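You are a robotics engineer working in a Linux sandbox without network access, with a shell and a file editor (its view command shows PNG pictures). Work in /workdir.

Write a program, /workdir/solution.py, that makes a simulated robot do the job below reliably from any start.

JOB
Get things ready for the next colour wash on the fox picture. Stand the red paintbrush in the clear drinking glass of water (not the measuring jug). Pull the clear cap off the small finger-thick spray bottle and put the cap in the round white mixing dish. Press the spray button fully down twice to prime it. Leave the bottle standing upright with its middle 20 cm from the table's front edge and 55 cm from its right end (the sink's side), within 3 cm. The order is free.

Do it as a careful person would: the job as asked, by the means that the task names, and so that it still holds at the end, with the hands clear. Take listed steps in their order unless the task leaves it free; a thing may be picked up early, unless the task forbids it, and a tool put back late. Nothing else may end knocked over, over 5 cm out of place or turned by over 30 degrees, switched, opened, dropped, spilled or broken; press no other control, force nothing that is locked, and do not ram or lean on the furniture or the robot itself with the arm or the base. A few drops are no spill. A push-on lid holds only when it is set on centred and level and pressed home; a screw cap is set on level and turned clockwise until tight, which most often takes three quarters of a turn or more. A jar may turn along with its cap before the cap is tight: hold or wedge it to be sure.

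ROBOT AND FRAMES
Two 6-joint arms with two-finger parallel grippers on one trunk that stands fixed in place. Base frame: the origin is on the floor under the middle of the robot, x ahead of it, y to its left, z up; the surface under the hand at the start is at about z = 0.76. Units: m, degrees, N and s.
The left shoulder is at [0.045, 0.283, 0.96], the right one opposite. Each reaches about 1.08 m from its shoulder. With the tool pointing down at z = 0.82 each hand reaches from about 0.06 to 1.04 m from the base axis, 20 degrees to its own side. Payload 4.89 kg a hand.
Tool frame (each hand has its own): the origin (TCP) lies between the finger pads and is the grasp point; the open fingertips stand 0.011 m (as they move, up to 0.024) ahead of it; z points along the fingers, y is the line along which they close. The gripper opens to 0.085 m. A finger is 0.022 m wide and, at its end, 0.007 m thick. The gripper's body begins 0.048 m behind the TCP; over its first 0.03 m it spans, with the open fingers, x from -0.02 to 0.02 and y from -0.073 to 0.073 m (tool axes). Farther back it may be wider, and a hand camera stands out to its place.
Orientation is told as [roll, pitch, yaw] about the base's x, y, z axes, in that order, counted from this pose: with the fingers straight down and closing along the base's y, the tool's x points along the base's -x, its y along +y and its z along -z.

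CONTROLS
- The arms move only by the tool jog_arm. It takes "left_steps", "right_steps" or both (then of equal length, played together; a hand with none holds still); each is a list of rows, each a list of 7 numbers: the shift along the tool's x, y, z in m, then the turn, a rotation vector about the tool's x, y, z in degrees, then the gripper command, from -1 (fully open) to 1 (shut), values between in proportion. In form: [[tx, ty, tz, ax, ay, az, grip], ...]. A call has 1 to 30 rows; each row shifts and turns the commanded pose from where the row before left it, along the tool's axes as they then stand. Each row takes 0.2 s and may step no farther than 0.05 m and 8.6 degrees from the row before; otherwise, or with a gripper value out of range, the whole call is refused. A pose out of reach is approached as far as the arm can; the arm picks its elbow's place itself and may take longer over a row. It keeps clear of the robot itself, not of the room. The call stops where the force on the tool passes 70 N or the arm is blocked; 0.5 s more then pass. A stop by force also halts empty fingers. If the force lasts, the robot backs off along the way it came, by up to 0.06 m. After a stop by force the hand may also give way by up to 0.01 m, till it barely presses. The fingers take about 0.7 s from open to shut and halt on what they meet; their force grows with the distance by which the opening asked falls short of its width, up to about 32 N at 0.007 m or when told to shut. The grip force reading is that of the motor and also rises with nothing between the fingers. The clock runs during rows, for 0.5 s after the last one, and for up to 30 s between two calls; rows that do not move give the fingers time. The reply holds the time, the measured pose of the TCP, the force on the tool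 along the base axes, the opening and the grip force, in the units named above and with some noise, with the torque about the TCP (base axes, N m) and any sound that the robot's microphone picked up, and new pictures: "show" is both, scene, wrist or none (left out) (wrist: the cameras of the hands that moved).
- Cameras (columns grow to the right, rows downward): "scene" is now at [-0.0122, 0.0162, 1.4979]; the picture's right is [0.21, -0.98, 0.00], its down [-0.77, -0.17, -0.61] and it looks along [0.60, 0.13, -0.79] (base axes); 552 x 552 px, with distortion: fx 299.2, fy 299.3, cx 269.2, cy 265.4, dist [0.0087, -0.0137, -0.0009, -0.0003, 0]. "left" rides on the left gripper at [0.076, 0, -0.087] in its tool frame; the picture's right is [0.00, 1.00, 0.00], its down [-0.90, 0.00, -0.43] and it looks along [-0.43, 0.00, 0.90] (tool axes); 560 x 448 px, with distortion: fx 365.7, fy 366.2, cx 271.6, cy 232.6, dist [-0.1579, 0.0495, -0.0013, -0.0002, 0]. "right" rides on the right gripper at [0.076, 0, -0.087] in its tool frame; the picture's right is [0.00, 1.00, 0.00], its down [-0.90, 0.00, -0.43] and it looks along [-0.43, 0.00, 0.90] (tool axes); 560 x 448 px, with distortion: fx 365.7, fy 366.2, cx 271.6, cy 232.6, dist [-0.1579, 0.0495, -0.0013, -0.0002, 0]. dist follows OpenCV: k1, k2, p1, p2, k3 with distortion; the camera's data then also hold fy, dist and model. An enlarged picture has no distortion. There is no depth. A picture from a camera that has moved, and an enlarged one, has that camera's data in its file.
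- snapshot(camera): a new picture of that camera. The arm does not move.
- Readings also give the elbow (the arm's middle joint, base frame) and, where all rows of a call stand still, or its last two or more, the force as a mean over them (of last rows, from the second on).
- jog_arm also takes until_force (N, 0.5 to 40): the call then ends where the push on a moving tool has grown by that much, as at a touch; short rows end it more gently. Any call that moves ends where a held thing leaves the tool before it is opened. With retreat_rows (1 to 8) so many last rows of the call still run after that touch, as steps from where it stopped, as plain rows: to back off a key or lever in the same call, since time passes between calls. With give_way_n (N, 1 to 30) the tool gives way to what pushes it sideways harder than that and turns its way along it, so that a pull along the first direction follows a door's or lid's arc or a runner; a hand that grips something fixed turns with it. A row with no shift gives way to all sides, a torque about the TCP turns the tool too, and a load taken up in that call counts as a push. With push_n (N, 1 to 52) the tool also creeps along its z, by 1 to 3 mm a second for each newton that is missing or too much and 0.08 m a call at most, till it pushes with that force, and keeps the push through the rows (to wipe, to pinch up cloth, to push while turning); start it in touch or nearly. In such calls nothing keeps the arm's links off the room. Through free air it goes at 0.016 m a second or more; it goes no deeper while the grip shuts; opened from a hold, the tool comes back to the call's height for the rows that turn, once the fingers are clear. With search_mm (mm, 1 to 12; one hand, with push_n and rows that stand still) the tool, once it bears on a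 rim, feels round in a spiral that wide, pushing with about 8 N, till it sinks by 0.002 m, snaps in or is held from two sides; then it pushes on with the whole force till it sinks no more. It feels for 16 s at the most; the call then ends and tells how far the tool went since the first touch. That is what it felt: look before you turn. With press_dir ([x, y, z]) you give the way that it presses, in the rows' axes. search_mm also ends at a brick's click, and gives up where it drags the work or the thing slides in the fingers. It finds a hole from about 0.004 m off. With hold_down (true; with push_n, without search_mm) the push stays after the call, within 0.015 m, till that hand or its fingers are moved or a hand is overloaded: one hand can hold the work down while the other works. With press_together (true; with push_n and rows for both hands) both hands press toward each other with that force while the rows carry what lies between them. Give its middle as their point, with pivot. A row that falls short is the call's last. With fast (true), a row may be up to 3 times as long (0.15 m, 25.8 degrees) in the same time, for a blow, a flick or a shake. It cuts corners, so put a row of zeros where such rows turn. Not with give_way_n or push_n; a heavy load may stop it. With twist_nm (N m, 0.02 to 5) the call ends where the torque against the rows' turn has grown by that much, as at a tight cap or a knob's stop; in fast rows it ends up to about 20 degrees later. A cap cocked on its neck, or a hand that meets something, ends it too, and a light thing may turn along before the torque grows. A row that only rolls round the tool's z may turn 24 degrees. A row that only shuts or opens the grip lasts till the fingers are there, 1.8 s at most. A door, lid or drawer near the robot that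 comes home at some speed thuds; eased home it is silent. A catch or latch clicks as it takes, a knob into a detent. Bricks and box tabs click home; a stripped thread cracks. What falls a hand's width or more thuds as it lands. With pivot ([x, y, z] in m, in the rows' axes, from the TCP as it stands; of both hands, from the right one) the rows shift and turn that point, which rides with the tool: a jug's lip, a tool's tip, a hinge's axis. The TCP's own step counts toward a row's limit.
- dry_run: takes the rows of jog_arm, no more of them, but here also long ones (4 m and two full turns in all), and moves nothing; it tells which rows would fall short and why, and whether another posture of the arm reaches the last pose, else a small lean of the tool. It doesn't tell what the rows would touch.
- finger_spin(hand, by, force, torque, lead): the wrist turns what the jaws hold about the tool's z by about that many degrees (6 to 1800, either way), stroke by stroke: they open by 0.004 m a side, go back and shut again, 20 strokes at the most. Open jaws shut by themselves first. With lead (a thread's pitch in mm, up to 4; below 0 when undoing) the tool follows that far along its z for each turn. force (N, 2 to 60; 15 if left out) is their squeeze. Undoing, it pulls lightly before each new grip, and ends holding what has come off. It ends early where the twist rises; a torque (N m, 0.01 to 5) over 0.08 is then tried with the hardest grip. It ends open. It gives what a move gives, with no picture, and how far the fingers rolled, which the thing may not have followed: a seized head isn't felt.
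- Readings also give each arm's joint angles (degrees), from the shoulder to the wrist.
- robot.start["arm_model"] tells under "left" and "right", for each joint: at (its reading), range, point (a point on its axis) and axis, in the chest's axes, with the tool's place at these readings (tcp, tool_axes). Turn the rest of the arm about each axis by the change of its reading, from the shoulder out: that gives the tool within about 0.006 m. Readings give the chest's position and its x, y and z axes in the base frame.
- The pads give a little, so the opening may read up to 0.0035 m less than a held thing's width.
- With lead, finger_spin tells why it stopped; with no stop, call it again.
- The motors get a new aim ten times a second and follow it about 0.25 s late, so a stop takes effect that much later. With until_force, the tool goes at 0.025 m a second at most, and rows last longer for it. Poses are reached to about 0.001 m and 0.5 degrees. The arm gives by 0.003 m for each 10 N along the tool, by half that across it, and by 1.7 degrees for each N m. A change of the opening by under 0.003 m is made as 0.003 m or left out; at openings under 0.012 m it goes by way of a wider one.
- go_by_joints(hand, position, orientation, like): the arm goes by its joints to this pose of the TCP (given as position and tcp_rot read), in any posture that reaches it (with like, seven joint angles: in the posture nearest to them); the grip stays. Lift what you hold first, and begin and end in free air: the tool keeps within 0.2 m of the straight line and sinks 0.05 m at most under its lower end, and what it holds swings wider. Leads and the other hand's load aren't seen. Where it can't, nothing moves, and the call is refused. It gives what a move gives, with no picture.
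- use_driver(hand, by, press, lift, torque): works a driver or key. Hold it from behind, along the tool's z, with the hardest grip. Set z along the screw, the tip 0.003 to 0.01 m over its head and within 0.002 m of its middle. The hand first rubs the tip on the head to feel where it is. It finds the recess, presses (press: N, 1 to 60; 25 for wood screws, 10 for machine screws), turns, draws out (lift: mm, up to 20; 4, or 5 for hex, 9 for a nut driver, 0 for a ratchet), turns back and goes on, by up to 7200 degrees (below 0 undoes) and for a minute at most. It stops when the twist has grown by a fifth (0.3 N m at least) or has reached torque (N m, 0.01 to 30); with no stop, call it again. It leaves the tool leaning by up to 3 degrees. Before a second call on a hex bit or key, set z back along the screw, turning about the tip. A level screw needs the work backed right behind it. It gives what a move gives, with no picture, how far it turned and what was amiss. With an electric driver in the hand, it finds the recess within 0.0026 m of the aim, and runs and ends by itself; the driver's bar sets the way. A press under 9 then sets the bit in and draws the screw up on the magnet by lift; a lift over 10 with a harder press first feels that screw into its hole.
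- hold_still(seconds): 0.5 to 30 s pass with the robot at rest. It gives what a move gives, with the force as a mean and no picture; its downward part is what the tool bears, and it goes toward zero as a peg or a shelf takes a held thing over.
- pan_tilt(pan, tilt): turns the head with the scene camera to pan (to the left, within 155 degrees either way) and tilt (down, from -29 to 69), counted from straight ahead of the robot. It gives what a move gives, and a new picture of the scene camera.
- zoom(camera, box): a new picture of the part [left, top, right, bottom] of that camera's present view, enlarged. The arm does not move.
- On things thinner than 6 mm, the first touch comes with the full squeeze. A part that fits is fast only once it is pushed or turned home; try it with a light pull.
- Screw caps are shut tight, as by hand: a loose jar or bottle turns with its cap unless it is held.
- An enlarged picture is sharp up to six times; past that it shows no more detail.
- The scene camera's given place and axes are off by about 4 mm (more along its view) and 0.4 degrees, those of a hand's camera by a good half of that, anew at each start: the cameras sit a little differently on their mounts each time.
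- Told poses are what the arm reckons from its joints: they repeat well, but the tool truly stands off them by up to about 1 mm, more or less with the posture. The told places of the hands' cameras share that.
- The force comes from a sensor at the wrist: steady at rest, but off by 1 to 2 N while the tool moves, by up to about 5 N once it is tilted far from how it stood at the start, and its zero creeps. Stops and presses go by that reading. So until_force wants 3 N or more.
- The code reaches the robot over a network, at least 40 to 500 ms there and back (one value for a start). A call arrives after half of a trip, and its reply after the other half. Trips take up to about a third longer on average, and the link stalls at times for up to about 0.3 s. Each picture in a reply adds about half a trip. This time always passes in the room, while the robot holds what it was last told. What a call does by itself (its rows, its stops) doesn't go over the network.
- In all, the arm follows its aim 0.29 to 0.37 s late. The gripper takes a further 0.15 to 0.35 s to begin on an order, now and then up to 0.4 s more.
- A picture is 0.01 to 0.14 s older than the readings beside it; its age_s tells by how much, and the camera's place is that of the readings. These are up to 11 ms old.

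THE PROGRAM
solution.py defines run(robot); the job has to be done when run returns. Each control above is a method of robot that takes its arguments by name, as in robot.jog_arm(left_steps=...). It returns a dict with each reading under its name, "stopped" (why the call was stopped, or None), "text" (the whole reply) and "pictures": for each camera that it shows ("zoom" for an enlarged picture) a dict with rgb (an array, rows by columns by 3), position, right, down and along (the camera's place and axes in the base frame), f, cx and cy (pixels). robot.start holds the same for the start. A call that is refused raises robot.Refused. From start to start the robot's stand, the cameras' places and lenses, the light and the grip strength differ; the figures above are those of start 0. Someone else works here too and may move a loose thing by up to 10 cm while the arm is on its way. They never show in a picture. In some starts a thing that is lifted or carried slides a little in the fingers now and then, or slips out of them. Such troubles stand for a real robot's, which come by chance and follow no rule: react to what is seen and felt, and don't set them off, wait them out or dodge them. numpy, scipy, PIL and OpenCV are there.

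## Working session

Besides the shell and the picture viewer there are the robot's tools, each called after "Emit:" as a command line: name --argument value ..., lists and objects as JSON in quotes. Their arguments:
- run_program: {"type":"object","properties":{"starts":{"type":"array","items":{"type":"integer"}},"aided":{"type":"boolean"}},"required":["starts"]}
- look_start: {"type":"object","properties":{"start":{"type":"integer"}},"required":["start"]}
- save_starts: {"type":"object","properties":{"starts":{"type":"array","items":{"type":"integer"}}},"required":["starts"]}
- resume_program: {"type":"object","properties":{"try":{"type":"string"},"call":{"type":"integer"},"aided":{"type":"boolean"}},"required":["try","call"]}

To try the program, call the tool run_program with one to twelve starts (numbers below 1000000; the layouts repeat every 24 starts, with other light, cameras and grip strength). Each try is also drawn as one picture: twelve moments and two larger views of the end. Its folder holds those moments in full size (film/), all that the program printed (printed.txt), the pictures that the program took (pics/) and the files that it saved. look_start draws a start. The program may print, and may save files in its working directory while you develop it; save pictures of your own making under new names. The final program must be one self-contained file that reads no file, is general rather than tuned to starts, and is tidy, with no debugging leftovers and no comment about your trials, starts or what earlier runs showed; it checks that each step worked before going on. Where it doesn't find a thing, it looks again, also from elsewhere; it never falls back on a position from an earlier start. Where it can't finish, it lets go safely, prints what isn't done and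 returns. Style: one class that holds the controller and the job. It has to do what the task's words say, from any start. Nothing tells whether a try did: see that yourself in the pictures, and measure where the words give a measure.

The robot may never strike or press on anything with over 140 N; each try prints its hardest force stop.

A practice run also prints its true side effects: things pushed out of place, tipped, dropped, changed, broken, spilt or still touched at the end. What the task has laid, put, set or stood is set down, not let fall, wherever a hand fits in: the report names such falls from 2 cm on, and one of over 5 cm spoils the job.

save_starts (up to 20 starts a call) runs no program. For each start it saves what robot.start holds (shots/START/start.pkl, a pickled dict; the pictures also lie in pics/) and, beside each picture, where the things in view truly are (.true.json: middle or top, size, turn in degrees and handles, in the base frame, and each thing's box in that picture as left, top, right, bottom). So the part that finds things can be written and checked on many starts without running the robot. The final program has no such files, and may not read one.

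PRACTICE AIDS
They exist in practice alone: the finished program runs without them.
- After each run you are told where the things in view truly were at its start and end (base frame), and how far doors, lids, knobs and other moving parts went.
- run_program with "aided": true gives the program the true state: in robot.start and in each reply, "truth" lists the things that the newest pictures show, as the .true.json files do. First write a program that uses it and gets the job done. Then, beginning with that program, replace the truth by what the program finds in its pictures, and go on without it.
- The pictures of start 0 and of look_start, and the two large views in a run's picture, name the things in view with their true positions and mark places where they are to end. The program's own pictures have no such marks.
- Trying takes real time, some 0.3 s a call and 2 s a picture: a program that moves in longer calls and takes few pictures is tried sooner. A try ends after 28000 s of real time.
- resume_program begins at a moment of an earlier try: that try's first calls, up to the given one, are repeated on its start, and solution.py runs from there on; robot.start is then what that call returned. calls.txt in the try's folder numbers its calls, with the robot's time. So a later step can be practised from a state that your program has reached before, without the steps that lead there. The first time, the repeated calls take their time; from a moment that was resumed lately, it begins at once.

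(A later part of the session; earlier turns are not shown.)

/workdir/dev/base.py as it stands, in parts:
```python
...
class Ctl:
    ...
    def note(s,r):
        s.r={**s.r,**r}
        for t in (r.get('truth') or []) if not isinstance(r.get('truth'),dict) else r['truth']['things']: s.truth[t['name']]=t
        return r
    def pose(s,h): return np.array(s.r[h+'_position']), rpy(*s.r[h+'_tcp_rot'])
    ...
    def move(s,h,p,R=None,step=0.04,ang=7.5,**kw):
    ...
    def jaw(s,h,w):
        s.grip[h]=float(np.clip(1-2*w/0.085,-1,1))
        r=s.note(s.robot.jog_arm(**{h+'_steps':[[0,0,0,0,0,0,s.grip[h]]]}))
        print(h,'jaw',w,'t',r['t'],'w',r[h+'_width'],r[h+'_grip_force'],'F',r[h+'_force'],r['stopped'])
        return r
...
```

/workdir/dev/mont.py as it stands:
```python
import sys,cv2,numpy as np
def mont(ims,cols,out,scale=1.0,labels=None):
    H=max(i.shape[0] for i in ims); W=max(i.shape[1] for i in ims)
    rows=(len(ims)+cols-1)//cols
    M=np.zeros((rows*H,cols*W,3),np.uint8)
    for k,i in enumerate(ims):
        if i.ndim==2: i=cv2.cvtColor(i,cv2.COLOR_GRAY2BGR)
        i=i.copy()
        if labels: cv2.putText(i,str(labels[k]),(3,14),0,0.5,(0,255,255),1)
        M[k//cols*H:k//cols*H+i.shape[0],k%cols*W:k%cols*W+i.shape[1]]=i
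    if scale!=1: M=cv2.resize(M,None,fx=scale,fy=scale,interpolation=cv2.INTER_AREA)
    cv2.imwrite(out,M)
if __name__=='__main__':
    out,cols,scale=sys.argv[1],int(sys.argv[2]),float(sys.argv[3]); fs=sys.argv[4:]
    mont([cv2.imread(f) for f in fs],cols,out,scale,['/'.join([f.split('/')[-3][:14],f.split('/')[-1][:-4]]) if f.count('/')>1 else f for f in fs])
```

Emit:
run_program --starts '[0]' --aided true

```text
start 0: the program ran to its end; ended at 85 s after 66 calls; force stops 0; side effects: atomiser button was pressed out of turn; picture: runs/006_start0/film.png
truly, at the start (base frame, m): red paintbrush middle [0.563, 0.133, 0.764], turned -57.0 degrees; water glass middle [0.79, 0.061, 0.817], turned -90.0 degrees; small spray bottle middle [0.772, -0.032, 0.798], turned -90.0 degrees; spray button middle [0.772, -0.032, 0.841], slid to -0.0 (shut 0.0, open 0.005); table front top [0.345, 0.15, 0.76], turned -90.0 degrees; blank card middle [0.585, -0.15, 0.76], turned -93.0 degrees; red paint pan middle [0.715, -0.218, 0.766], turned -10.0 degrees; yellow paint pan middle [0.715, -0.18, 0.766], turned -50.0 degrees; mixing dish middle [0.75, -0.32, 0.769], turned -90.0 degrees; orange paint pan middle [0.715, -0.142, 0.766], turned -90.0 degrees; paint tin middle [0.735, -0.18, 0.766], turned -90.0 degrees; green paint pan middle [0.755, -0.218, 0.766], turned 110.0 degrees; paper ball middle [0.53, -0.48, 0.775], turned -70.0 degrees; blue paint pan middle [0.755, -0.18, 0.766], turned 70.0 degrees; brown paint pan middle [0.755, -0.142, 0.766], turned 30.0 degrees; spray bottle cap middle [0.772, -0.032, 0.837], turned -90.0 degrees
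truly, at the end (base frame, m): red paintbrush middle [0.563, 0.133, 0.764], turned -57.0 degrees; water glass middle [0.79, 0.061, 0.817], turned -90.0 degrees; small spray bottle middle [0.42, -0.001, 0.798], turned -88.0 degrees; spray button middle [0.42, -0.001, 0.841], slid to -0.0 (shut 0.0, open 0.005); table front top [0.345, 0.15, 0.76], turned -90.0 degrees; blank card middle [0.585, -0.15, 0.76], turned -93.0 degrees; painted fox card middle [0.68, 0.17, 0.76], turned -92.0 degrees; orange paint pan middle [0.715, -0.142, 0.766], turned -90.0 degrees; yellow paint pan middle [0.715, -0.18, 0.766], turned -50.0 degrees; dark red felt pen middle [0.674, 0.304, 0.764], turned -146.0 degrees; paint tin middle [0.735, -0.18, 0.766], turned -90.0 degrees; brown paint pan middle [0.755, -0.142, 0.766], turned 30.0 degrees; red paint pan middle [0.715, -0.218, 0.766], turned -10.0 degrees; fineliner middle [0.787, 0.128, 0.765], turned 150.0 degrees; blue paint pan middle [0.755, -0.18, 0.766], turned 70.0 degrees; orange felt pen middle [0.732, 0.274, 0.764], turned 28.0 degrees
truly, parts that move: spray button slides from 0 (shut) to 5 (open) mm: -0 at the start, -0 to 4.4 on the way, -0 at the end
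sked; the commanded pose now lies on the row's line, as far along as the tool got
   TRUE {'name': 'spray button', 'centre': [0.42, -0.002, 0.841], 'now': -0.0}
[0.4203, 0.0002, 0.8702] [-0.2, -0.2, 2.9] [-0.2, 1.1, -0.8] None []
[0.4203, 0.0003, 0.8701] [-0.4, -0.5, 5.4] [0.0, 1.2, -0.7] None []
[0.4204, 0.0004, 0.8699] [-0.8, -1.0, 7.5] [0.3, 1.6, -0.8] None []
[0.4204, 0.0007, 0.8694] [-1.3, -1.3, 9.1] [0.7, 2.1, -0.8] None []
[0.4205, 0.0007, 0.8692] [-1.5, -1.3, 9.8] [0.7, 2.0, -1.1] None []
[0.4205, 0.0006, 0.8686] [-2.0, -1.8, 11.4] [1.1, 2.7, -0.9] None []
[0.4206, 0.0007, 0.8684] [-2.2, -2.2, 12.3] [1.2, 3.0, -1.0] None []
[0.4206, 0.0004, 0.8678] [-3.0, -0.4, 13.8] [1.9, 1.9, -0.8] None []
[0.4209, 0.0008, 0.8673] [-3.2, -2.0, 15.8] [2.0, 2.8, -1.3] None ['heard: click']
[0.421, 0.0006, 0.867] [-4.0, -0.9, 16.8] [2.3, 2.3, -0.9] None []
[0.4207, 0.0011, 0.8663] [-3.9, -2.4, 18.8] [2.4, 3.0, -1.5] None []
[0.4208, 0.0009, 0.8661] [-4.2, -1.2, 19.4] [2.9, 2.6, -1.1] None []
[0.4209, 0.0011, 0.8655] [-4.2, -2.8, 21.3] [2.6, 3.2, -1.9] None []
[0.4207, 0.0009, 0.8654] [-2.8, -1.2, 21.6] [2.5, 2.7, -1.6] None []
t: 79.1
left_position: [0.4211, 0.0001, 0.797]
left_tcp_rot: [0.2, -45.3, -75.1]
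left_force: [2.5, 2.7, -1.6]
left_mean force: [2.47, 2.62, -1.55]
left_wrist_torque: [-0.3, -0.01, 0.05]
left_width: 0.0191
left_grip_force: 31.3
left_joint angles: [19.5, 35.5, 0.0, 137.2, 202.5, 54.2, -45.7]
left_elbow: [0.29, 0.3311, 1.306]
right_position: [0.4207, 0.0009, 0.8654]
right_tcp_rot: [-0.3, -0.1, 89.9]
right_force: [-2.8, -1.2, 21.6]
right_mean force: [-2.81, -1.27, 21.69]
right_wrist_torque: [-0.06, 0.12, 0.0]
right_width: 0.0
right_grip_force: 21.4
right_joint angles: [35.4, 19.1, 0.0, 111.5, 130.9, 90.1, -54.5]
right_elbow: [0.1689, -0.3341, 1.3619]
right joints allow a turn about the tool's z of: [230.0, -120.0]
chest position: [-0.0003, 0.0001, 0.96]
chest axes: [[1.0, 0.0, 0.0003], [0.0, 1.0, 0.0], [-0.0003, 0.0, 1.0]]
head pan, tilt: [12.3, 52.4]
   TRUE {'name': 'spray button', 'centre': [0.421, -0.001, 0.836], 'now': 0.0044}
right t 80.9 to [0.42 0.   0.89] err [-0.3 -0.4 -9.2] 0.14 F [0.3, -0.1, 0.1] w 0.0 22.6 J [35.4, 17.5, 0.0, 110.7, 128.3, 90.1, -54.5] None
left jaw 0.06 t 83.2 w 0.06 0.1 F [-0.4, 1.1, -1.4] None
left t 85.0 to [0.4054 0.0546 0.8536] err [-0.3 -0.4 -1.2] 0.21 F [0.1, 0.9, -1.8] w 0.06 0.0 J [11.9, 19.6, 0.0, 145.4, 189.5, 51.0, -54.3] None
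   TRUE {'name': 'spray button', 'centre': [0.42, -0.001, 0.841], 'now': -0.0}
```

```bash
cd /workdir; head -52 runs/006_start0/printed.txt | sed 's/J \[[^]]*\]//' | cut -c1-260
```

```text
right jaw 0.05 t 1.4 w 0.0505 0.0 F [0.1, 0.0, 0.0] None
right t 4.6 to [ 0.772 -0.032  0.93 ] err [ 0.5 -0.4  0. ] 0.41 F [0.0, -0.2, 0.0] w 0.0505 0.1  None
right t 6.6 to [ 0.772 -0.032  0.85 ] err [0.1 0.4 0.1] 0.6 F [0.1, -0.1, 0.0] w 0.0505 0.1  None
right jaw 0.017 t 8.6 w 0.0191 17.4 F [0.2, -0.1, 0.3] None
right t 10.1 to [ 0.772 -0.032  0.865] err [ 0.3  0.2 -0.3] 0.24 F [0.2, -0.1, -0.2] w 0.0191 17.5  None
right t 13.9 to [0.42  0.    0.865] err [-0.8 -0.6 -0.5] 0.17 F [0.1, 0.1, -0.3] w 0.0191 17.8  None
   TRUE {'name': 'small spray bottle', 'centre': [0.419, -0.002, 0.813], 'yaw': -90.0, 'tilt': 1}
right t 16.3 to [0.42  0.    0.845] err [0.1 0.5 4.9] 0.25 F [0.3, -0.6, 1.5] w 0.0191 17.9  stopped in row 7 (right hand): the force on the tool changed by as much as was asked; the commanded pose now lies on the row's line, as far along as the tool got
left jaw 0.06 t 17.7 w 0.0603 0.1 F [-0.1, 0.0, 0.0] None
left t 20.9 to [0.4054 0.0546 0.8536] err [-0.4  0.1  0.4] 0.21 F [-0.7, 1.4, -1.0] w 0.0603 0.0  None
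left t 22.9 to [0.42  0.    0.797] err [ 0.5 -0.3 -0.1] 0.34 F [-1.0, 2.4, -0.6] w 0.0603 0.2  None
left jaw 0.0 t 24.8 w 0.02 31.4 F [-2.0, 2.1, -1.1] None
   TRUE {'name': 'small spray bottle', 'centre': [0.42, -0.001, 0.799], 'yaw': -89.0, 'tilt': 1}
   TRUE {'name': 'spray bottle cap', 'centre': [0.42, 0.0, 0.837], 'yaw': -90.0, 'tilt': 1}
right t 26.6 to [0.42   0.     0.8531] err [ 0.2 -0.1 -1.7] 0.22 F [3.8, 0.5, -3.0] w 0.0191 17.2  None
   L [0.4201, -0.0003, 0.7984] [-3.8, 0.8, 1.6]
right t 27.8 to [0.42   0.     0.8561] err [-0.4 -0.6 -2.5] 0.1 F [5.0, 1.9, -8.9] w 0.0191 17.0  None
   L [0.4196, -0.0006, 0.8003] [-4.9, -0.7, 7.7]
right t 29.0 to [0.42   0.     0.8591] err [-0.2 -0.2 -3. ] 0.14 F [5.4, 1.5, -16.9] w 0.0191 17.0  None
   L [0.42, -0.0007, 0.8029] [-5.3, -0.7, 15.0]
right t 30.8 to [0.42   0.     0.8621] err [-0.3  0.5  7.5] 0.51 F [-0.1, -0.7, -0.5] w 0.0191 17.7  None
   L [0.4208, -0.0001, 0.7971] [-0.4, 1.6, -0.6]
right t 32.0 to [0.42   0.     0.8651] err [ 0.2 -0.4 -0.2] 0.17 F [0.1, 0.1, 0.0] w 0.0191 18.0  None
   L [0.4207, -0.0002, 0.7971] [-0.4, 1.2, -0.4]
right t 33.2 to [0.42   0.     0.8681] err [-0.4  0.6 -0.5] 0.14 F [0.2, -0.1, -0.2] w 0.0191 17.5  None
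   L [0.4207, -0.0002, 0.7971] [-0.5, 1.1, -0.3]
right t 34.4 to [0.42   0.     0.8711] err [ 0.8 -0.3  0.3] 0.14 F [0.3, -0.3, -0.3] w 0.0191 17.8  None
   L [0.4207, -0.0002, 0.7971] [-0.4, 1.1, -0.4]
right t 35.4 to [0.42   0.     0.8741] err [ 0.1 -0.5 -0.1] 0.57 F [0.1, -0.3, -0.2] w 0.0191 17.6  None
   L [0.4207, -0.0002, 0.7971] [-0.7, 0.9, -0.4]
right t 36.8 to [0.42 0.   0.9 ] err [0.  0.4 0.1] 0.17 F [0.6, -0.3, 0.3] w 0.0191 17.9  None
   TRUE {'name': 'small spray bottle', 'centre': [0.42, -0.001, 0.798], 'yaw': -88.0, 'tilt': 1}
   TRUE {'name': 'spray bottle cap', 'centre': [0.42, 0.0, 0.888], 'yaw': -90.0, 'tilt': 1}
right t 41.0 to [ 0.75 -0.32  0.86] err [-0.7  0.  -1.5] 0.22 F [-0.1, -0.4, -0.3] w 0.0191 17.7  None
right t 42.6 to [ 0.75 -0.32  0.81] err [0.2 0.2 0.3] 0.14 F [0.2, 0.1, 0.3] w 0.0191 17.6  None
right t 45.9 to [ 0.75 -0.32  0.78] err [ 0.   0.3 10.2] 0.14 F [0.4, 0.0, 1.6] w 0.0191 17.5  stopped in row 14 (right hand): the force on the tool changed by as much as was asked; the commanded pose now lies on the row's line, as far along as the tool got
right jaw 0.035 t 47.3 w 0.0351 0.0 F [0.2, -0.1, 0.7] None
right t 49.0 to [ 0.75 -0.32  0.86] err [ 0.  -0.6 -0.1] 0.14 F [0.3, 0.3, -0.2] w 0.0351 0.1  None
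   TRUE {'name': 'mixing dish', 'centre': [0.75, -0.32, 0.769], 'yaw': -90.0, 'tilt': 0}
   TRUE {'name': 'spray bottle cap', 'centre': [0.75, -0.32, 0.777], 'yaw': -90.0, 'tilt': 0}
right t 52.3 to [0.42 0.   0.92] err [-0.5  0.5 -1.8] 0.24 F [0.3, 0.3, 0.3] w 0.0351 0.1  None
right jaw 0.0 t 54.1 w 0.0 23.3 F [0.5, -0.1, 0.3] None
right t 55.3 to [0.42 0.   0.88] err [0.6 0.4 0.4] 0.14 F [0.2, -0.1, 0.4] w 0.0 22.8  None
right t 58.9 to [0.42 0.   0.86] err [ 0.3  0.1 10.3] 0.14 F [0.1, -0.3, 0.8] w 0.0 22.0  stopped in row 14 (right hand): the force on the tool changed by as much as was asked; the commanded pose now lies on the row's line, as far along as the tool got
   TRUE {'name': 'spray button', 'centre': [0.42, -0.002, 0.841], 'now': -0.0}
[0.4203, 0.0002, 0.8702] [-0.2, -0.2, 2.9] [-0.2, 1.1, -0.8] None []
[0.4203, 0.0003, 0.8701] [-0.4, -0.5, 5.4] [0.0, 1.2, -0.7] None []
[0.4204, 0.0004, 0.8699] [-0.8, -1.0, 7.5] [0.3, 1.6, -0.8] None []
[0.4204, 0.0007, 0.8694] [-1.3, -1.3, 9.1] [0.7, 2.1, -0.8] None []
[0.4205, 0.0007, 0.8692] [-1.5, -1.3, 9.8] [0.7, 2.0, -1.1] None []
[0.4205, 0.0006, 0.8686] [-2.0, -1.8, 11.4] [1.1, 2.7, -0.9] None []
[0.4206, 0.0007, 0.8684] [-2.2, -2.2, 12.3] [1.2, 3.0, -1.0] None []
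```

View /workdir/runs/006_start0/film.png

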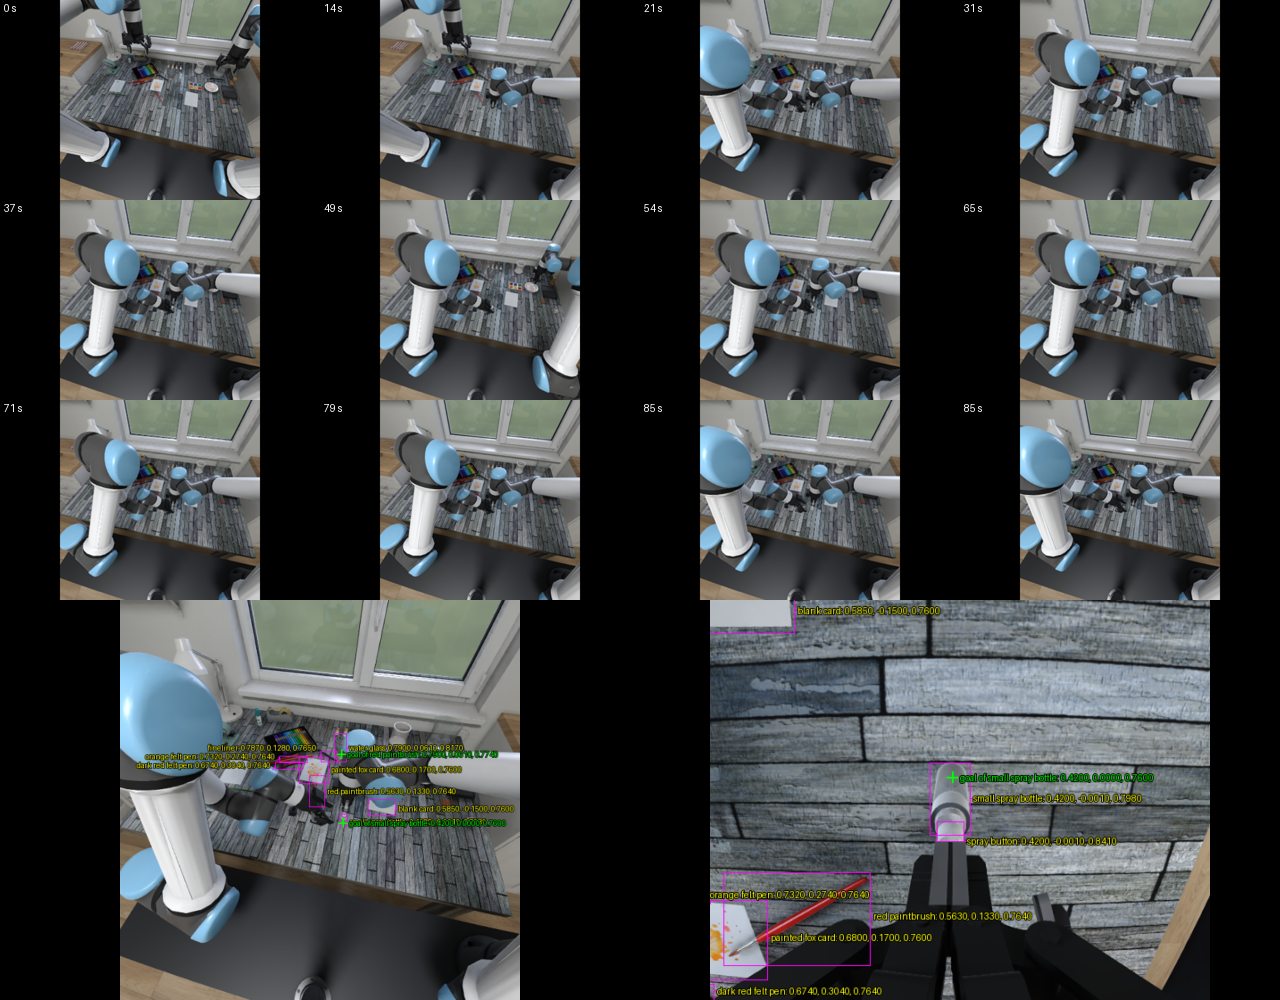

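```bash
cd /workdir; ls runs/006_start0/pics/*.png | xargs -n1 basename | tr '\n' ' '; grep -n "" runs/006_start0/calls.txt | sed -n 36,50p | tr '\n' ';'; python3 dev/mont.py tmp/m.png 4 0.75 $(ls runs/006_start0/pics/*.png | grep -v -e 000_ -e scene)
```

```text
000_left.png 000_right.png 000_scene.png 003_right.png 006_right.png 008_right.png 012_right.png 017_left.png 019_left.png 021_scene.png 022_zoom.png 023_left.png 035_right.png 037_right.png 044_right.png 046_right.png 050_right.png 052_scene.png 053_zoom.png 071_scene.png 072_zoom.png 077_scene.png 078_zoom.png 36:36 49.0 s jog_arm;37:37 49.1 s snapshot;38:38 52.3 s jog_arm;39:39 52.5 s snapshot;40:40 54.1 s jog_arm;41:41 55.3 s jog_arm;42:42 55.5 s snapshot;43:43 58.9 s jog_arm;44:44 59.0 s snapshot;45:45 59.2 s zoom;46:46 60.7 s jog_arm;47:47 62.1 s jog_arm;48:48 63.5 s jog_arm;49:49 64.9 s jog_arm;50:50 66.3 s jog_arm;
```

View /workdir/tmp/m.png

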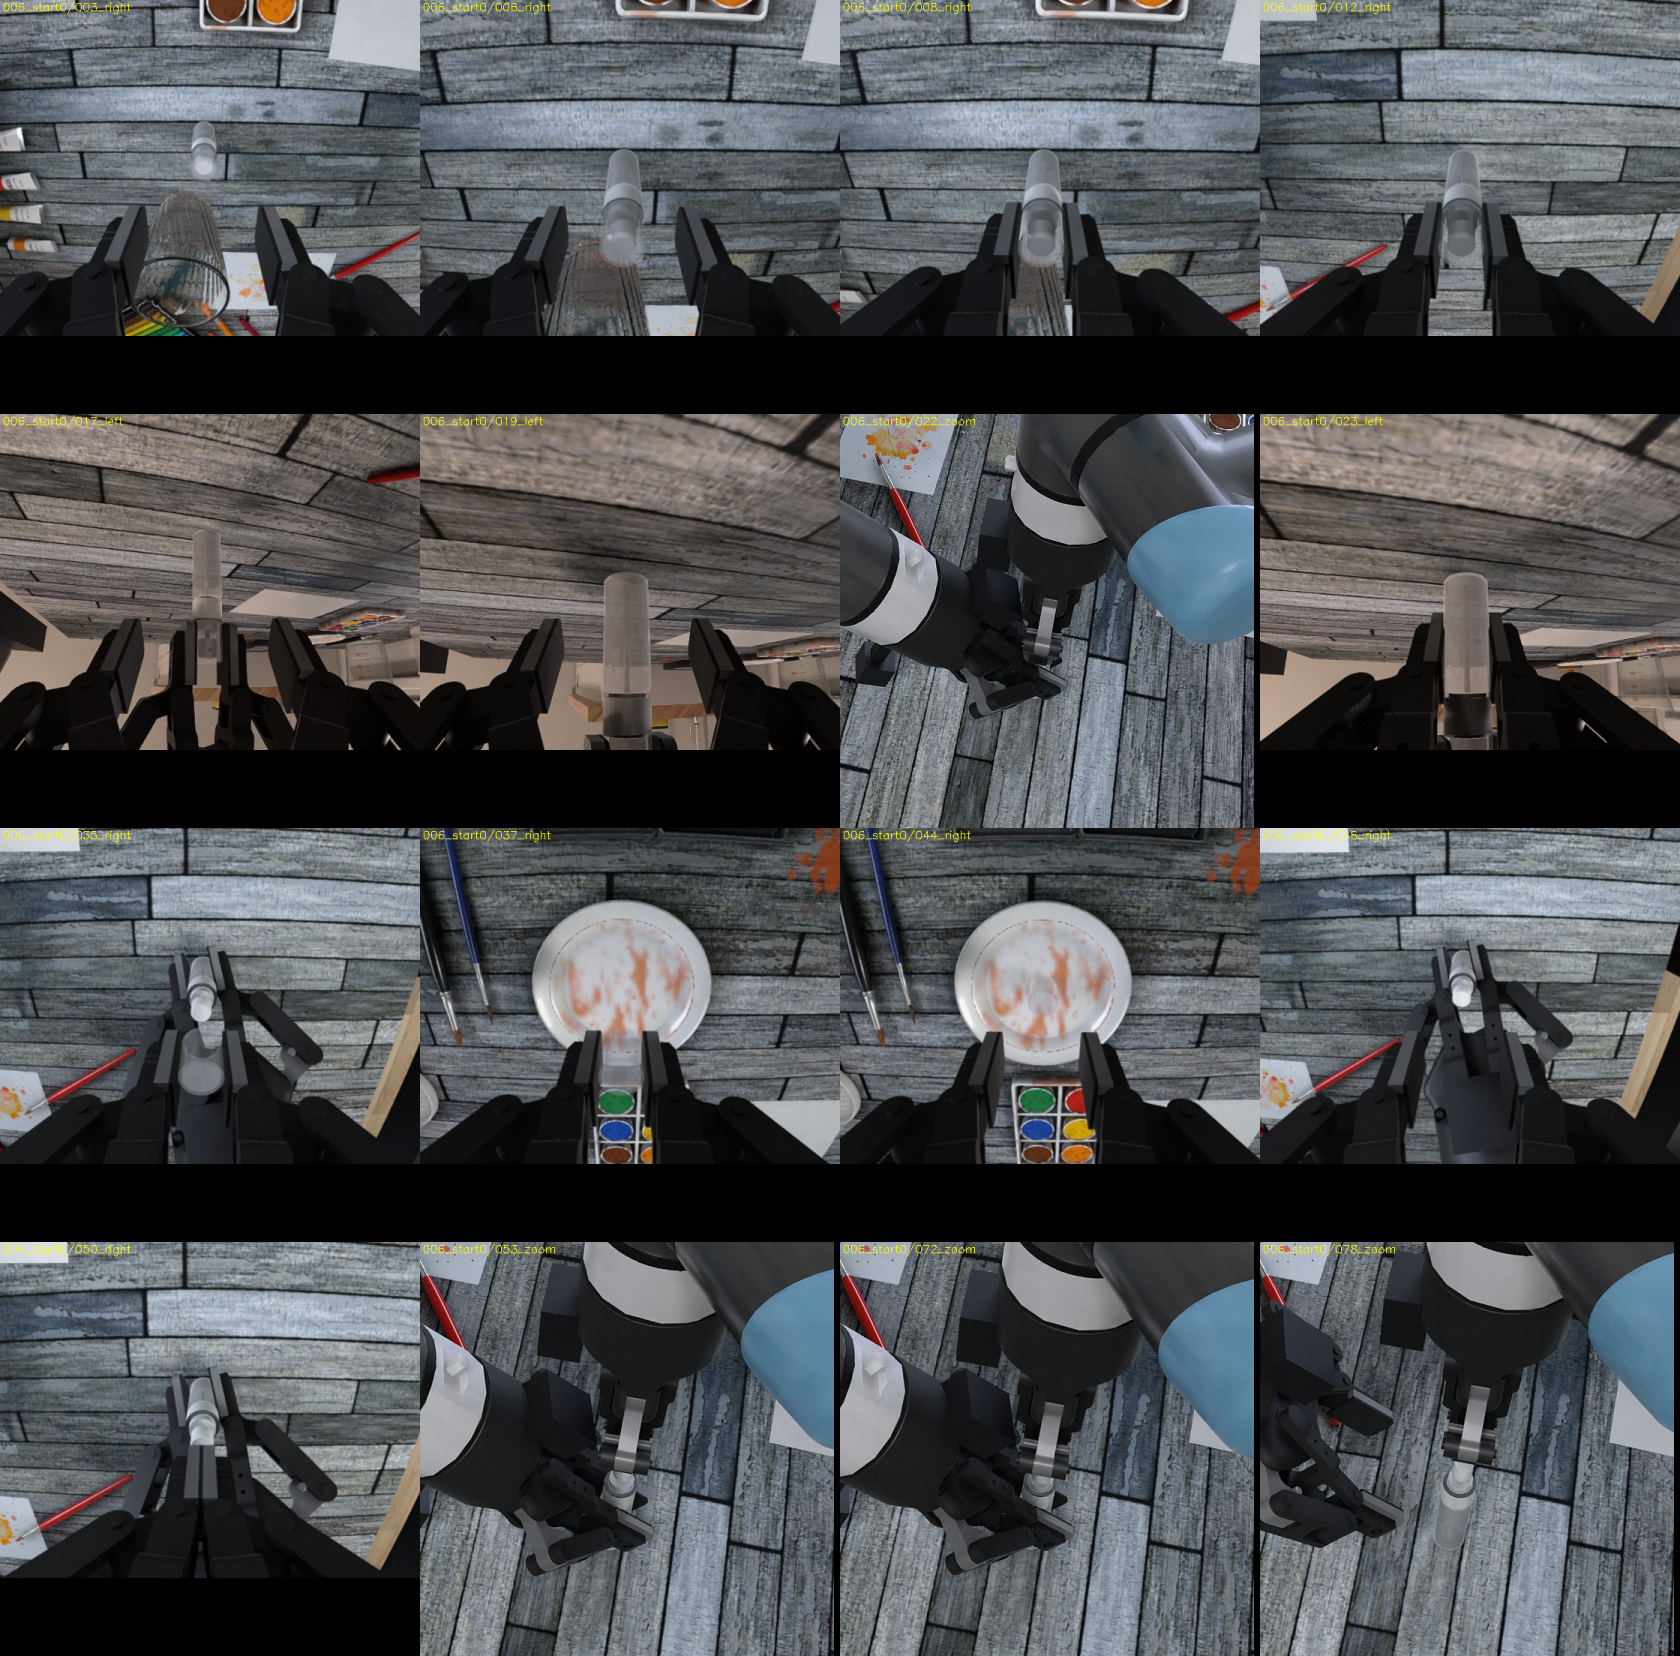

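```bash
cd /workdir; cat dev/base.py > solution.py; cat >> solution.py <<'E'
def run(robot):
    c=Ctl(robot); c.grip={'left':1.0,'right':1.0}
    def show(r): print(r['t'],r['right_position'],r['right_force'],r['left_force'],r['stopped'], r.get('heard'))
    Z=[0,0,0,0,0,0,1]
    for n in range(2):
        show(c.note(robot.jog_arm(right_steps=[[0,0,0.001,0,0,0,1]]*20,until_force=3)))
        if n==0:
          for k in range(14):
            r=c.note(robot.jog_arm(right_steps=[[0,0,0.002,0,0,0,1]]+[Z]*2)); show(r)
            if r['right_force'][2]>38: break
        else:
            r=c.note(robot.jog_arm(right_steps=[[0,0,0.002,0,0,0,1]]*20,until_force=30)); show(r)
            r=c.note(robot.jog_arm(right_steps=[Z]*2)); show(r)
        r=c.note(robot.jog_arm(right_steps=[[0,0,-0.005,0,0,0,1]]*6)); show(r)
    print(r.keys())
    c.move('right',[0.42,0,0.93],step=0.02)
    c.jaw('left',0.06)
    p,L=c.pose('left')
    c.move('left',p-0.08*L[:,2],L,step=0.02)
E
```

```text
(no output)
```

Emit:
resume_program --try "006_start0" --call 41 --aided true

```text
start 0: the program ran to its end; ended at 90 s after 20 calls; force stops 0; side effects: none; picture: runs/007_start0/film.png
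truly, at the start (base frame, m): red paintbrush middle [0.563, 0.133, 0.764], turned -57.0 degrees; water glass middle [0.79, 0.061, 0.817], turned -90.0 degrees; small spray bottle middle [0.772, -0.032, 0.798], turned -90.0 degrees; spray button middle [0.772, -0.032, 0.841], slid to -0.0 (shut 0.0, open 0.005); table front top [0.345, 0.15, 0.76], turned -90.0 degrees; blank card middle [0.585, -0.15, 0.76], turned -93.0 degrees; red paint pan middle [0.715, -0.218, 0.766], turned -10.0 degrees; yellow paint pan middle [0.715, -0.18, 0.766], turned -50.0 degrees; mixing dish middle [0.75, -0.32, 0.769], turned -90.0 degrees; orange paint pan middle [0.715, -0.142, 0.766], turned -90.0 degrees; paint tin middle [0.735, -0.18, 0.766], turned -90.0 degrees; green paint pan middle [0.755, -0.218, 0.766], turned 110.0 degrees; paper ball middle [0.53, -0.48, 0.775], turned -70.0 degrees; blue paint pan middle [0.755, -0.18, 0.766], turned 70.0 degrees; brown paint pan middle [0.755, -0.142, 0.766], turned 30.0 degrees; spray bottle cap middle [0.772, -0.032, 0.837], turned -90.0 degrees
truly, at the end (base frame, m): red paintbrush middle [0.563, 0.133, 0.764], turned -57.0 degrees; water glass middle [0.79, 0.061, 0.817], turned -90.0 degrees; small spray bottle middle [0.42, -0.001, 0.798], turned -88.0 degrees; spray button middle [0.42, -0.001, 0.841], slid to -0.0 (shut 0.0, open 0.005); table front top [0.345, 0.15, 0.76], turned -90.0 degrees; blank card middle [0.585, -0.15, 0.76], turned -93.0 degrees; painted fox card middle [0.68, 0.17, 0.76], turned -92.0 degrees; orange paint pan middle [0.715, -0.142, 0.766], turned -90.0 degrees; dark red felt pen middle [0.674, 0.304, 0.764], turned -146.0 degrees; clear ruler middle [0.612, 0.355, 0.761], turned -60.0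 degrees; yellow paint pan middle [0.715, -0.18, 0.766], turned -50.0 degrees; dark red pen cap middle [0.635, 0.362, 0.764], turned -146.0 degrees; fineliner middle [0.787, 0.128, 0.765], turned 150.0 degrees; brown paint pan middle [0.755, -0.142, 0.766], turned 30.0 degrees; paint tin middle [0.735, -0.18, 0.766], turned -90.0 degrees; orange pen cap middle [0.765, 0.212, 0.764], turned 28.0 degrees
truly, parts that move: spray button slides from 0 (shut) to 5 (open) mm: -0 at the start, -0 to 5 on the way, -0 at the end
1, 0.9] [-0.5, 1.1, -0.3] stopped in row 13 (right hand): the force on the tool changed by as much as was asked; the commanded pose now lies on the row's line, as far along as the tool got None
60.1 [0.4202, 0.0004, 0.8701] [-0.6, -0.4, 4.6] [-0.3, 1.3, -0.6] None None
61.5 [0.4204, 0.0006, 0.8695] [-1.3, -1.1, 8.7] [0.7, 1.9, -0.9] None None
62.9 [0.4205, 0.0009, 0.8688] [-2.1, -2.0, 11.0] [1.0, 2.4, -1.1] None None
64.3 [0.4207, 0.0008, 0.8681] [-3.0, -2.3, 13.6] [1.3, 2.7, -1.3] None None
65.8 [0.4206, 0.0009, 0.8667] [-4.1, -1.3, 17.2] [2.1, 2.1, -1.2] None click
67.2 [0.4209, 0.0011, 0.8662] [-4.5, -3.4, 19.2] [2.2, 3.1, -1.6] None None
68.6 [0.4209, 0.0009, 0.8652] [-5.3, -2.1, 22.4] [2.9, 2.9, -1.5] None None
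70.0 [0.4207, 0.0009, 0.8647] [-4.1, -1.6, 25.3] [2.6, 2.5, -1.6] None None
71.4 [0.421, 0.001, 0.8647] [-6.2, -2.6, 29.1] [3.5, 2.8, -1.7] None None
72.8 [0.4209, 0.0011, 0.8647] [-5.7, -2.6, 33.7] [3.2, 3.1, -2.1] None None
74.2 [0.4212, 0.0012, 0.8645] [-7.3, -3.7, 38.9] [3.7, 3.2, -2.4] None None
76.2 [0.4208, 0.0005, 0.8783] [0.3, 0.0, -0.1] [-0.6, 0.6, -0.3] None None
79.0 [0.4207, 0.0003, 0.8703] [0.5, 0.3, 0.7] [-0.4, 0.9, -0.4] stopped in row 11 (right hand): the force on the tool changed by as much as was asked; the commanded pose now lies on the row's line, as far along as the tool got None
81.8 [0.4211, 0.0012, 0.8688] [-1.9, -1.3, 10.0] [0.5, 1.7, -1.7] stopped in row 11 (right hand): the force on the tool changed by as much as was asked; the commanded pose now lies on the row's line, as far along as the tool got click
83.0 [0.4209, 0.0009, 0.869] [-0.6, 0.9, 9.6] [0.0, 0.7, -1.6] None None
85.0 [0.4206, 0.0003, 0.8941] [0.3, -0.2, -0.2] [-0.3, 1.1, -1.4] None None
dict_keys(['stopped', 'text', 't', 'left_position', 'left_tcp_rot', 'left_force', 'left_wrist_torque', 'left_width', 'left_grip_force', 'left_joint angles', 'left_elbow', 'right_position', 'right_tcp_rot', 'right_force', 'right_wrist_torque', 'right_width', 'right_grip_force', 'right_joint angles', 'right_elbow', "right joints allow a turn about the tool's z of", 'chest position', 'chest axes', 'head pan, tilt', 'truth', 'pictures'])
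right t 86.2 to [0.42 0.   0.93] err [-0.4 -0.   0.1] 0.0 F [0.9, 0.3, -0.3] w 0.0 23.3 J [35.4, 13.5, 0.0, 107.4, 121.0, 90.1, -54.4] None
left jaw 0.06 t 87.8 w 0.06 0.0 F [-0.3, 1.1, -1.3] None
left t 89.7 to [0.4062 0.0551 0.8529] err [ 0.2 -0.1 -0.9] 0.1 F [-0.4, 0.8, -1.6] w 0.06 0.1 J [11.5, 19.9, 0.0, 145.4, 189.6, 50.3, -54.5] None
```

```bash
cd /workdir; cat > dev/base.py <<'E'
import numpy as np, cv2, pickle
from scipy.spatial.transform import Rotation as Rot
DOWN = np.diag([-1.0, 1.0, -1.0])
def rpy(r=0,p=0,y=0): return Rot.from_euler('xyz',[r,p,y],degrees=True).as_matrix()@DOWN
class Ctl:
    def __init__(s, robot):
        s.robot=robot; s.r=robot.start; s.grip={'left':-1.0,'right':-1.0}; s.truth={}
        s.note(robot.start); s.cmd={h:s.pose(h) for h in s.grip}; s.last={}
    def note(s,r):
        s.r={**s.r,**r}
        for t in (r.get('truth') or []): s.truth[t['name']]=t
        if r.get('heard'): print('   HEARD',r['heard'])
        return r
    def pose(s,h): return np.array(s.r[h+'_position']), rpy(*s.r[h+'_tcp_rot'])
    def rows(s,h,p,R,step=0.04,ang=7.5):
        p0,R0=s.cmd[h]; p=np.array(p,float)
        rv=Rot.from_matrix(R0.T@R).as_rotvec()
        n=max(1,int(np.ceil(max(np.linalg.norm(p-p0)/step,np.degrees(np.linalg.norm(rv))/ang))))
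        out=[]
        for i in range(n):
            Ri=R0@Rot.from_rotvec(rv*i/n).as_matrix()
            out.append([*map(float,Ri.T@(p-p0)/n),*map(float,np.degrees(rv)/n),s.grip[h]])
        return out
    def move(s,h,p,R=None,step=0.04,ang=7.5,tag='',**kw):
        if R is None: R=s.cmd[h][1]
        rows=s.rows(h,p,R,step,ang)
        for i in range(0,len(rows),30):
            r=s.note(s.robot.jog_arm(**{h+'_steps':rows[i:i+30]},**kw))
            if r['stopped']: break
        q,Q=s.pose(h)
        s.cmd[h]=(q,Q) if r['stopped'] else (np.array(p,float),R)
        print(h[0],tag,'t',r['t'],'at',np.round(q,4),'err',np.round((q-p)*1000,1),'F',r[h+'_force'],'w',r[h+'_width'],r[h+'_grip_force'],(r['stopped'] or '')[:90])
        return r
    def jaw(s,h,w):
        s.grip[h]=float(np.clip(1-2*w/0.085,-1,1))
        r=s.note(s.robot.jog_arm(**{h+'_steps':[[0,0,0,0,0,0,s.grip[h]]]}))
        print(h[0],'jaw',w,'t',r['t'],'w',r[h+'_width'],r[h+'_grip_force'],'F',r[h+'_force'],r['stopped'])
        return r
    def snap(s,c): return s.note(s.robot.snapshot(camera=c))['pictures'][c]
    def zoom(s,c,pic,P,half):
        d=np.array(P)-pic['position']; z=d@pic['along']
        u=pic['cx']+pic['f']*(d@pic['right'])/z; v=pic['cy']+pic['f']*(d@pic['down'])/z
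        H,W=pic['rgb'].shape[:2]
        u=np.clip(u,half,W-half); v=np.clip(v,half,H-half)
        r=s.note(s.robot.zoom(camera=c,box=[int(u-half),int(v-half),int(u+half),int(v+half)]))
        return r['pictures']['zoom']
    def T(s,n): return np.array(s.truth[n]['centre'])
    def tr(s,*ns):
        for n in ns:
            if n in s.truth: print('   TRUE',*[v for k,v in s.truth[n].items() if k in('name','centre','tilt','yaw','now')])
E
cat dev/base.py > solution.py; cat >> solution.py <<'E'
def run(robot):
    c=Ctl(robot); T=c.T; tr=c.tr
    home={h:c.pose(h) for h in c.grip}
    B=T('small spray bottle'); G=T('water glass')
    goal=np.array([0.42,c.truth['table front']['top'][1]-0.15])
    R=rpy(0,0,90)
    c.jaw('right',0.05)
    c.move('right',[B[0],B[1],0.93],R)
    c.snap('right'); tr('small spray bottle','water glass'); B=T('small spray bottle')
    c.move('right',[B[0],B[1],0.89],R,step=0.02)
    c.snap('right'); tr('small spray bottle','water glass'); B=T('small spray bottle')
    c.move('right',[B[0],B[1],0.85],R,step=0.02)
    c.jaw('right',0.017)
    c.move('right',[B[0],B[1],0.868],R,step=0.01)
    c.move('right',[*goal,0.868],R,step=0.025,tag='carry')
    c.snap('right'); tr('small spray bottle')
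    if c.r['right_width']>0.018:
        c.move('right',[*goal,0.845],R,step=0.003,until_force=3)
        L=rpy(0,-45,-90)
        c.jaw('left',0.06)
        H=np.array([*goal,0.797])
        c.move('left',H-0.08*L[:,2],L)
        c.move('left',H,L,step=0.02)
        c.jaw('left',0.0)
        z=c.cmd['right'][0][2]
        for k in range(1,6):
            c.move('right',[*goal,z+0.005*k],R,step=0.003,tag='pull')
        c.move('right',[*goal,0.90],R,step=0.01)
        D=np.array([0.75,goal[1]-0.32])
        c.move('right',[*D,0.86],R,step=0.03,tag='cap')
        c.snap('right'); tr('mixing dish','spray bottle cap'); D=T('mixing dish')[:2] if 'mixing dish' in c.truth else D
        c.move('right',[*D,0.81],R,step=0.02)
        c.move('right',[*D,0.78],R,step=0.002,until_force=3)
        c.jaw('right',0.035)
        c.move('right',[*D,0.86],R,step=0.02)
        c.snap('right'); tr('mixing dish','spray bottle cap')
        c.move('right',[*goal,0.92],R)
        c.jaw('right',0.0)
        c.move('right',[*goal,0.878],R,step=0.02)
        for n in range(2):
            c.move('right',[*goal,0.86],R,step=0.001,until_force=3)
            z=c.cmd['right'][0][2]
            for k in range(1,8):
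                r=c.move('right',[*goal,z-0.004*k],R,step=0.002,tag='press')
                if r['right_force'][2]>36: break
            c.move('right',[*goal,0.878],R,step=0.005)
        c.move('right',[*goal,0.95],R)
        c.jaw('left',0.06)
        c.move('left',H-0.1*L[:,2],L,step=0.02)
    else:
        c.move('right',[*c.pose('right')[0][:2],0.95],R); c.snap('right'); tr('small spray bottle')
    c.move('right',*home['right'])
    P=T('red paintbrush'); az=c.truth['red paintbrush']['yaw']+90
    c.jaw('left',0.035)
    c.move('left',[P[0]-0.04,P[1],0.93],rpy(0,0,az))
    p=c.snap('left'); tr('red paintbrush')
    for z in (0.84,None):
        P=T('red paintbrush'); az=c.truth['red paintbrush']['yaw']+90
        b=np.array([np.cos(np.radians(az)),np.sin(np.radians(az)),0])
        L=rpy(0,-25,az); g=P-0.042*b; g[2]=0.7645
        tcp=g-0.019*L[:,2]-0.006*L[:,0]
        tcp[2]=0.761+0.024*np.cos(np.radians(25))+0.011*np.sin(np.radians(25))
        if z: c.move('left',tcp+[0,0,0.04],L,step=0.03); c.snap('left'); tr('red paintbrush')
    c.jaw('left',0.02)
    c.move('left',tcp,L,step=0.01,until_force=5)
    c.jaw('left',0.0)
    c.snap('left'); tr('red paintbrush')
    p0,L0=c.pose('left'); tip=L0.T@(P+0.092*b-p0)
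    c.move('left',tcp+[0,0,0.05],L,step=0.01)
    c.snap('left'); tr('red paintbrush')
    G=T('water glass')
    c.move('left',[0.6,G[1]+0.05,0.96],rpy(0,0,90),tag='carry')
    Lg=rpy(0,50,105)
    over=np.array([G[0],G[1]+0.008,0.90])-Lg@tip
    c.move('left',over,Lg,tag='carry')
    p=c.snap('left'); tr('red paintbrush','water glass'); G=T('water glass')
    p=c.snap('scene'); c.zoom('scene',p,G+[0,0,0.08],60)
    over=np.array([G[0],G[1]+0.008,0.90])-Lg@tip
    c.move('left',over,Lg)
    c.move('left',over-[0,0,0.10],Lg,step=0.02)
    c.snap('left'); tr('red paintbrush','water glass')
    c.move('left',over-[0,0,0.132],Lg,step=0.003,until_force=3)
    c.snap('left'); tr('red paintbrush','water glass')
    c.jaw('left',0.03)
    c.move('left',c.cmd['left'][0]-0.08*Lg[:,2],Lg,step=0.02)
    c.snap('left'); tr('red paintbrush','water glass')
    p=c.snap('scene'); c.zoom('scene',p,G+[0,0,0.05],50)
E
```

```text
(no output)
```

Emit:
run_program --starts '[1]' --aided true

```text
start 1: the program ran to its end; ended at 121 s after 75 calls; force stops 0; side effects: none; picture: runs/008_start1/film.png
truly, at the start (base frame, m): red paintbrush middle [0.563, 0.033, 0.764], turned -57.0 degrees; water glass middle [0.79, -0.039, 0.817], turned -90.0 degrees; small spray bottle middle [0.772, -0.132, 0.798], turned -90.0 degrees; spray button middle [0.772, -0.132, 0.841], slid to -0.0 (shut 0.0, open 0.005); table front top [0.345, 0.05, 0.76], turned -90.0 degrees; dark red felt pen middle [0.674, 0.204, 0.764], turned -146.0 degrees; clear ruler middle [0.612, 0.255, 0.761], turned -60.0 degrees; dark red pen cap middle [0.635, 0.262, 0.764], turned -146.0 degrees; scarlet felt pen middle [0.673, 0.272, 0.764], turned -157.0 degrees; painted fox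 card middle [0.68, 0.07, 0.76], turned -92.0 degrees; orange felt pen middle [0.732, 0.174, 0.764], turned 28.0 degrees; salmon felt pen middle [0.716, 0.235, 0.764], turned -145.0 degrees; salmon pen cap middle [0.677, 0.293, 0.764], turned -145.0 degrees; blank card middle [0.585, -0.25, 0.76], turned -93.0 degrees; scarlet pen cap middle [0.646, 0.337, 0.764], turned -157.0 degrees; orange pen cap middle [0.765, 0.112, 0.764], turned 28.0 degrees
truly, at the end (base frame, m): red paintbrush middle [0.801, -0.059, 0.853], turned 10.0 degrees; water glass middle [0.79, -0.039, 0.817], turned -90.0 degrees; small spray bottle middle [0.42, -0.101, 0.798], turned -90.0 degrees; spray button middle [0.42, -0.101, 0.841], slid to -0.0 (shut 0.0, open 0.005); table front top [0.345, 0.05, 0.76], turned -90.0 degrees; fineliner middle [0.787, 0.028, 0.765], turned 150.0 degrees; fineliner cap middle [0.813, 0.07, 0.765], turned 150.0 degrees; eraser middle [0.811, 0.106, 0.765], turned -52.0 degrees; orange pen cap middle [0.765, 0.112, 0.764], turned 28.0 degrees; painted fox card middle [0.68, 0.07, 0.76], turned -92.0 degrees; orange felt pen middle [0.732, 0.174, 0.764], turned 28.0 degrees; black felt pen middle [0.906, 0.155, 0.766], turned 128.0 degrees; brown felt pen middle [0.9, 0.163, 0.766], turned 128.0 degrees; ochre felt pen middle [0.893, 0.172, 0.766], turned 128.0 degrees; yellow felt pen middle [0.886, 0.18, 0.766], turned 128.0 degrees; lime felt pen middle [0.88, 0.189, 0.766], turned 128.0 degrees
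truly, parts that move: spray button slides from 0 (shut) to 5 (open) mm: -0 at the start, -0 to 5 on the way, -0 at the end
22.0 
r press t 76.2 at [ 0.4199 -0.0999  0.8648] err [-0.1  0.1 10.5] F [-5.0, -3.6, 27.2] w 0.0 21.7 
r press t 77.7 at [ 0.4202 -0.0997  0.8648] err [ 0.2  0.3 14.5] F [-7.2, -4.6, 37.7] w 0.0 22.3 
r  t 79.8 at [ 0.4201 -0.1     0.8782] err [ 0.1 -0.   0.2] F [-0.1, 0.2, 0.1] w 0.0 23.2 
r  t 81.0 at [ 0.42   -0.0999  0.9508] err [0.  0.1 0.8] F [0.0, 0.0, 0.0] w 0.0 22.7 
l jaw 0.06 t 82.7 w 0.0599 0.0 F [-1.0, 1.2, 0.1] None
l  t 84.6 at [ 0.4196 -0.0296  0.8668] err [-0.4 -0.3 -0.9] F [-0.2, 1.3, -0.2] w 0.0599 0.1 
r  t 87.9 at [ 0.5147 -0.2995  1.1394] err [ 0.5 -1.2  0.4] F [-0.1, -0.2, -0.4] w 0.0 23.1 
l jaw 0.035 t 89.5 w 0.0353 0.1 F [-0.4, 1.0, -0.2] None
l  t 94.0 at [0.5239 0.033  0.9297] err [ 0.9  0.  -0.3] F [-0.2, -0.5, 0.1] w 0.0353 0.1 
   TRUE red paintbrush [0.563, 0.033, 0.764] -57.0 91
l  t 95.9 at [0.5257 0.0089 0.8274] err [ 0.1  0.2 -0. ] F [1.0, -1.2, 0.4] w 0.0353 0.1 
   TRUE red paintbrush [0.563, 0.033, 0.764] -57.0 91
l jaw 0.02 t 97.9 w 0.02 0.1 F [1.0, -1.3, -0.2] None
l  t 100.3 at [0.526  0.0087 0.7872] err [ 0.4 -0.  -0.2] F [0.5, -0.9, 1.9] w 0.02 0.1 
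l jaw 0.0 t 102.0 w 0.0065 30.8 F [0.8, -2.3, 3.1] None
   TRUE red paintbrush [0.563, 0.034, 0.764] -56.0 91
l  t 104.4 at [0.5252 0.0088 0.8367] err [-0.4  0.1 -0.7] F [0.4, -1.4, -0.7] w 0.0065 30.6 
   TRUE red paintbrush [0.562, 0.034, 0.814] -56.0 91
l carry t 107.4 at [0.5997 0.0108 0.9594] err [-0.3 -0.2 -0.6] F [0.5, 0.1, -0.8] w 0.0065 30.5 
l carry t 109.7 at [ 0.7934 -0.0431  1.0371] err [ 0.1 -0.1 -0.8] F [-0.9, 0.9, 0.7] w 0.0059 30.3 
   TRUE red paintbrush [0.797, -0.053, 0.987] 19.0 17
   TRUE water glass [0.79, -0.039, 0.817] -90.0 0
l  t 111.8 at [ 0.7934 -0.0432  1.0366] err [ 0.1 -0.2 -1.3] F [-1.2, 0.7, 0.1] w 0.0059 30.5 
l  t 113.6 at [ 0.7938 -0.0434  0.9363] err [ 0.5 -0.4 -1.6] F [-0.6, 1.7, 0.0] w 0.0059 30.1 
   TRUE red paintbrush [0.797, -0.053, 0.887] 19.0 17
   TRUE water glass [0.79, -0.039, 0.817] -90.0 0
l  t 116.7 at [ 0.7937 -0.044   0.9051] err [ 0.4 -1.  -0.8] F [-0.2, 0.6, 0.6] w 0.0 24.3 stopped in row 11 (left hand): the held thing left the tool; the commanded pose is now the
   TRUE red paintbrush [0.801, -0.059, 0.853] 10.0 27
   TRUE water glass [0.79, -0.039, 0.817] -90.0 0
l jaw 0.03 t 118.7 w 0.0301 0.0 F [-0.4, 0.4, 0.6] None
l  t 120.4 at [0.7776 0.0152 0.9567] err [-0.2  0.   0.2] F [-0.4, 1.4, 0.1] w 0.0301 0.0 
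   TRUE red paintbrush [0.801, -0.059, 0.853] 10.0 27
   TRUE water glass [0.79, -0.039, 0.817] -90.0 0
```

```bash
cd /workdir; grep -E "pull|HEARD|TRUE" runs/008_start1/printed.txt | head -16 | cut -c1-170; python3 dev/mont.py tmp/m.png 4 0.75 $(ls runs/008_start1/pics/*.png | grep -v -e 000_ -e scene -e right | tail -12)
```

```text
   TRUE small spray bottle [0.772, -0.132, 0.798] -90.0 0
   TRUE water glass [0.79, -0.039, 0.817] -90.0 0
   TRUE small spray bottle [0.772, -0.132, 0.798] -90.0 0
   TRUE water glass [0.79, -0.039, 0.817] -90.0 0
   TRUE small spray bottle [0.419, -0.1, 0.816] -90.0 0
r pull t 29.3 at [ 0.4198 -0.1006  0.8531] err [-0.2 -0.6 -2.2] F [2.1, -2.3, -5.2] w 0.0193 17.3 
r pull t 30.6 at [ 0.4196 -0.1007  0.8557] err [-0.4 -0.7 -4.6] F [4.7, -1.6, -12.0] w 0.0193 17.8 
   HEARD pop
r pull t 31.9 at [ 0.4199 -0.0998  0.8658] err [-0.1  0.2  0.5] F [0.2, -0.1, -0.5] w 0.0193 18.3 
r pull t 33.2 at [ 0.4202 -0.0996  0.8704] err [0.2 0.4 0.1] F [0.0, -0.5, -0.5] w 0.0193 17.8 
r pull t 34.5 at [ 0.42   -0.0998  0.8754] err [0.  0.2 0.1] F [0.4, -0.3, -0.4] w 0.0193 17.6 
   TRUE mixing dish [0.75, -0.42, 0.769] -90.0 0
   TRUE spray bottle cap [0.75, -0.42, 0.846] -90.0 0
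   TRUE mixing dish [0.75, -0.42, 0.769] -90.0 0
   TRUE spray bottle cap [0.75, -0.42, 0.777] -90.0 0
   HEARD click
```

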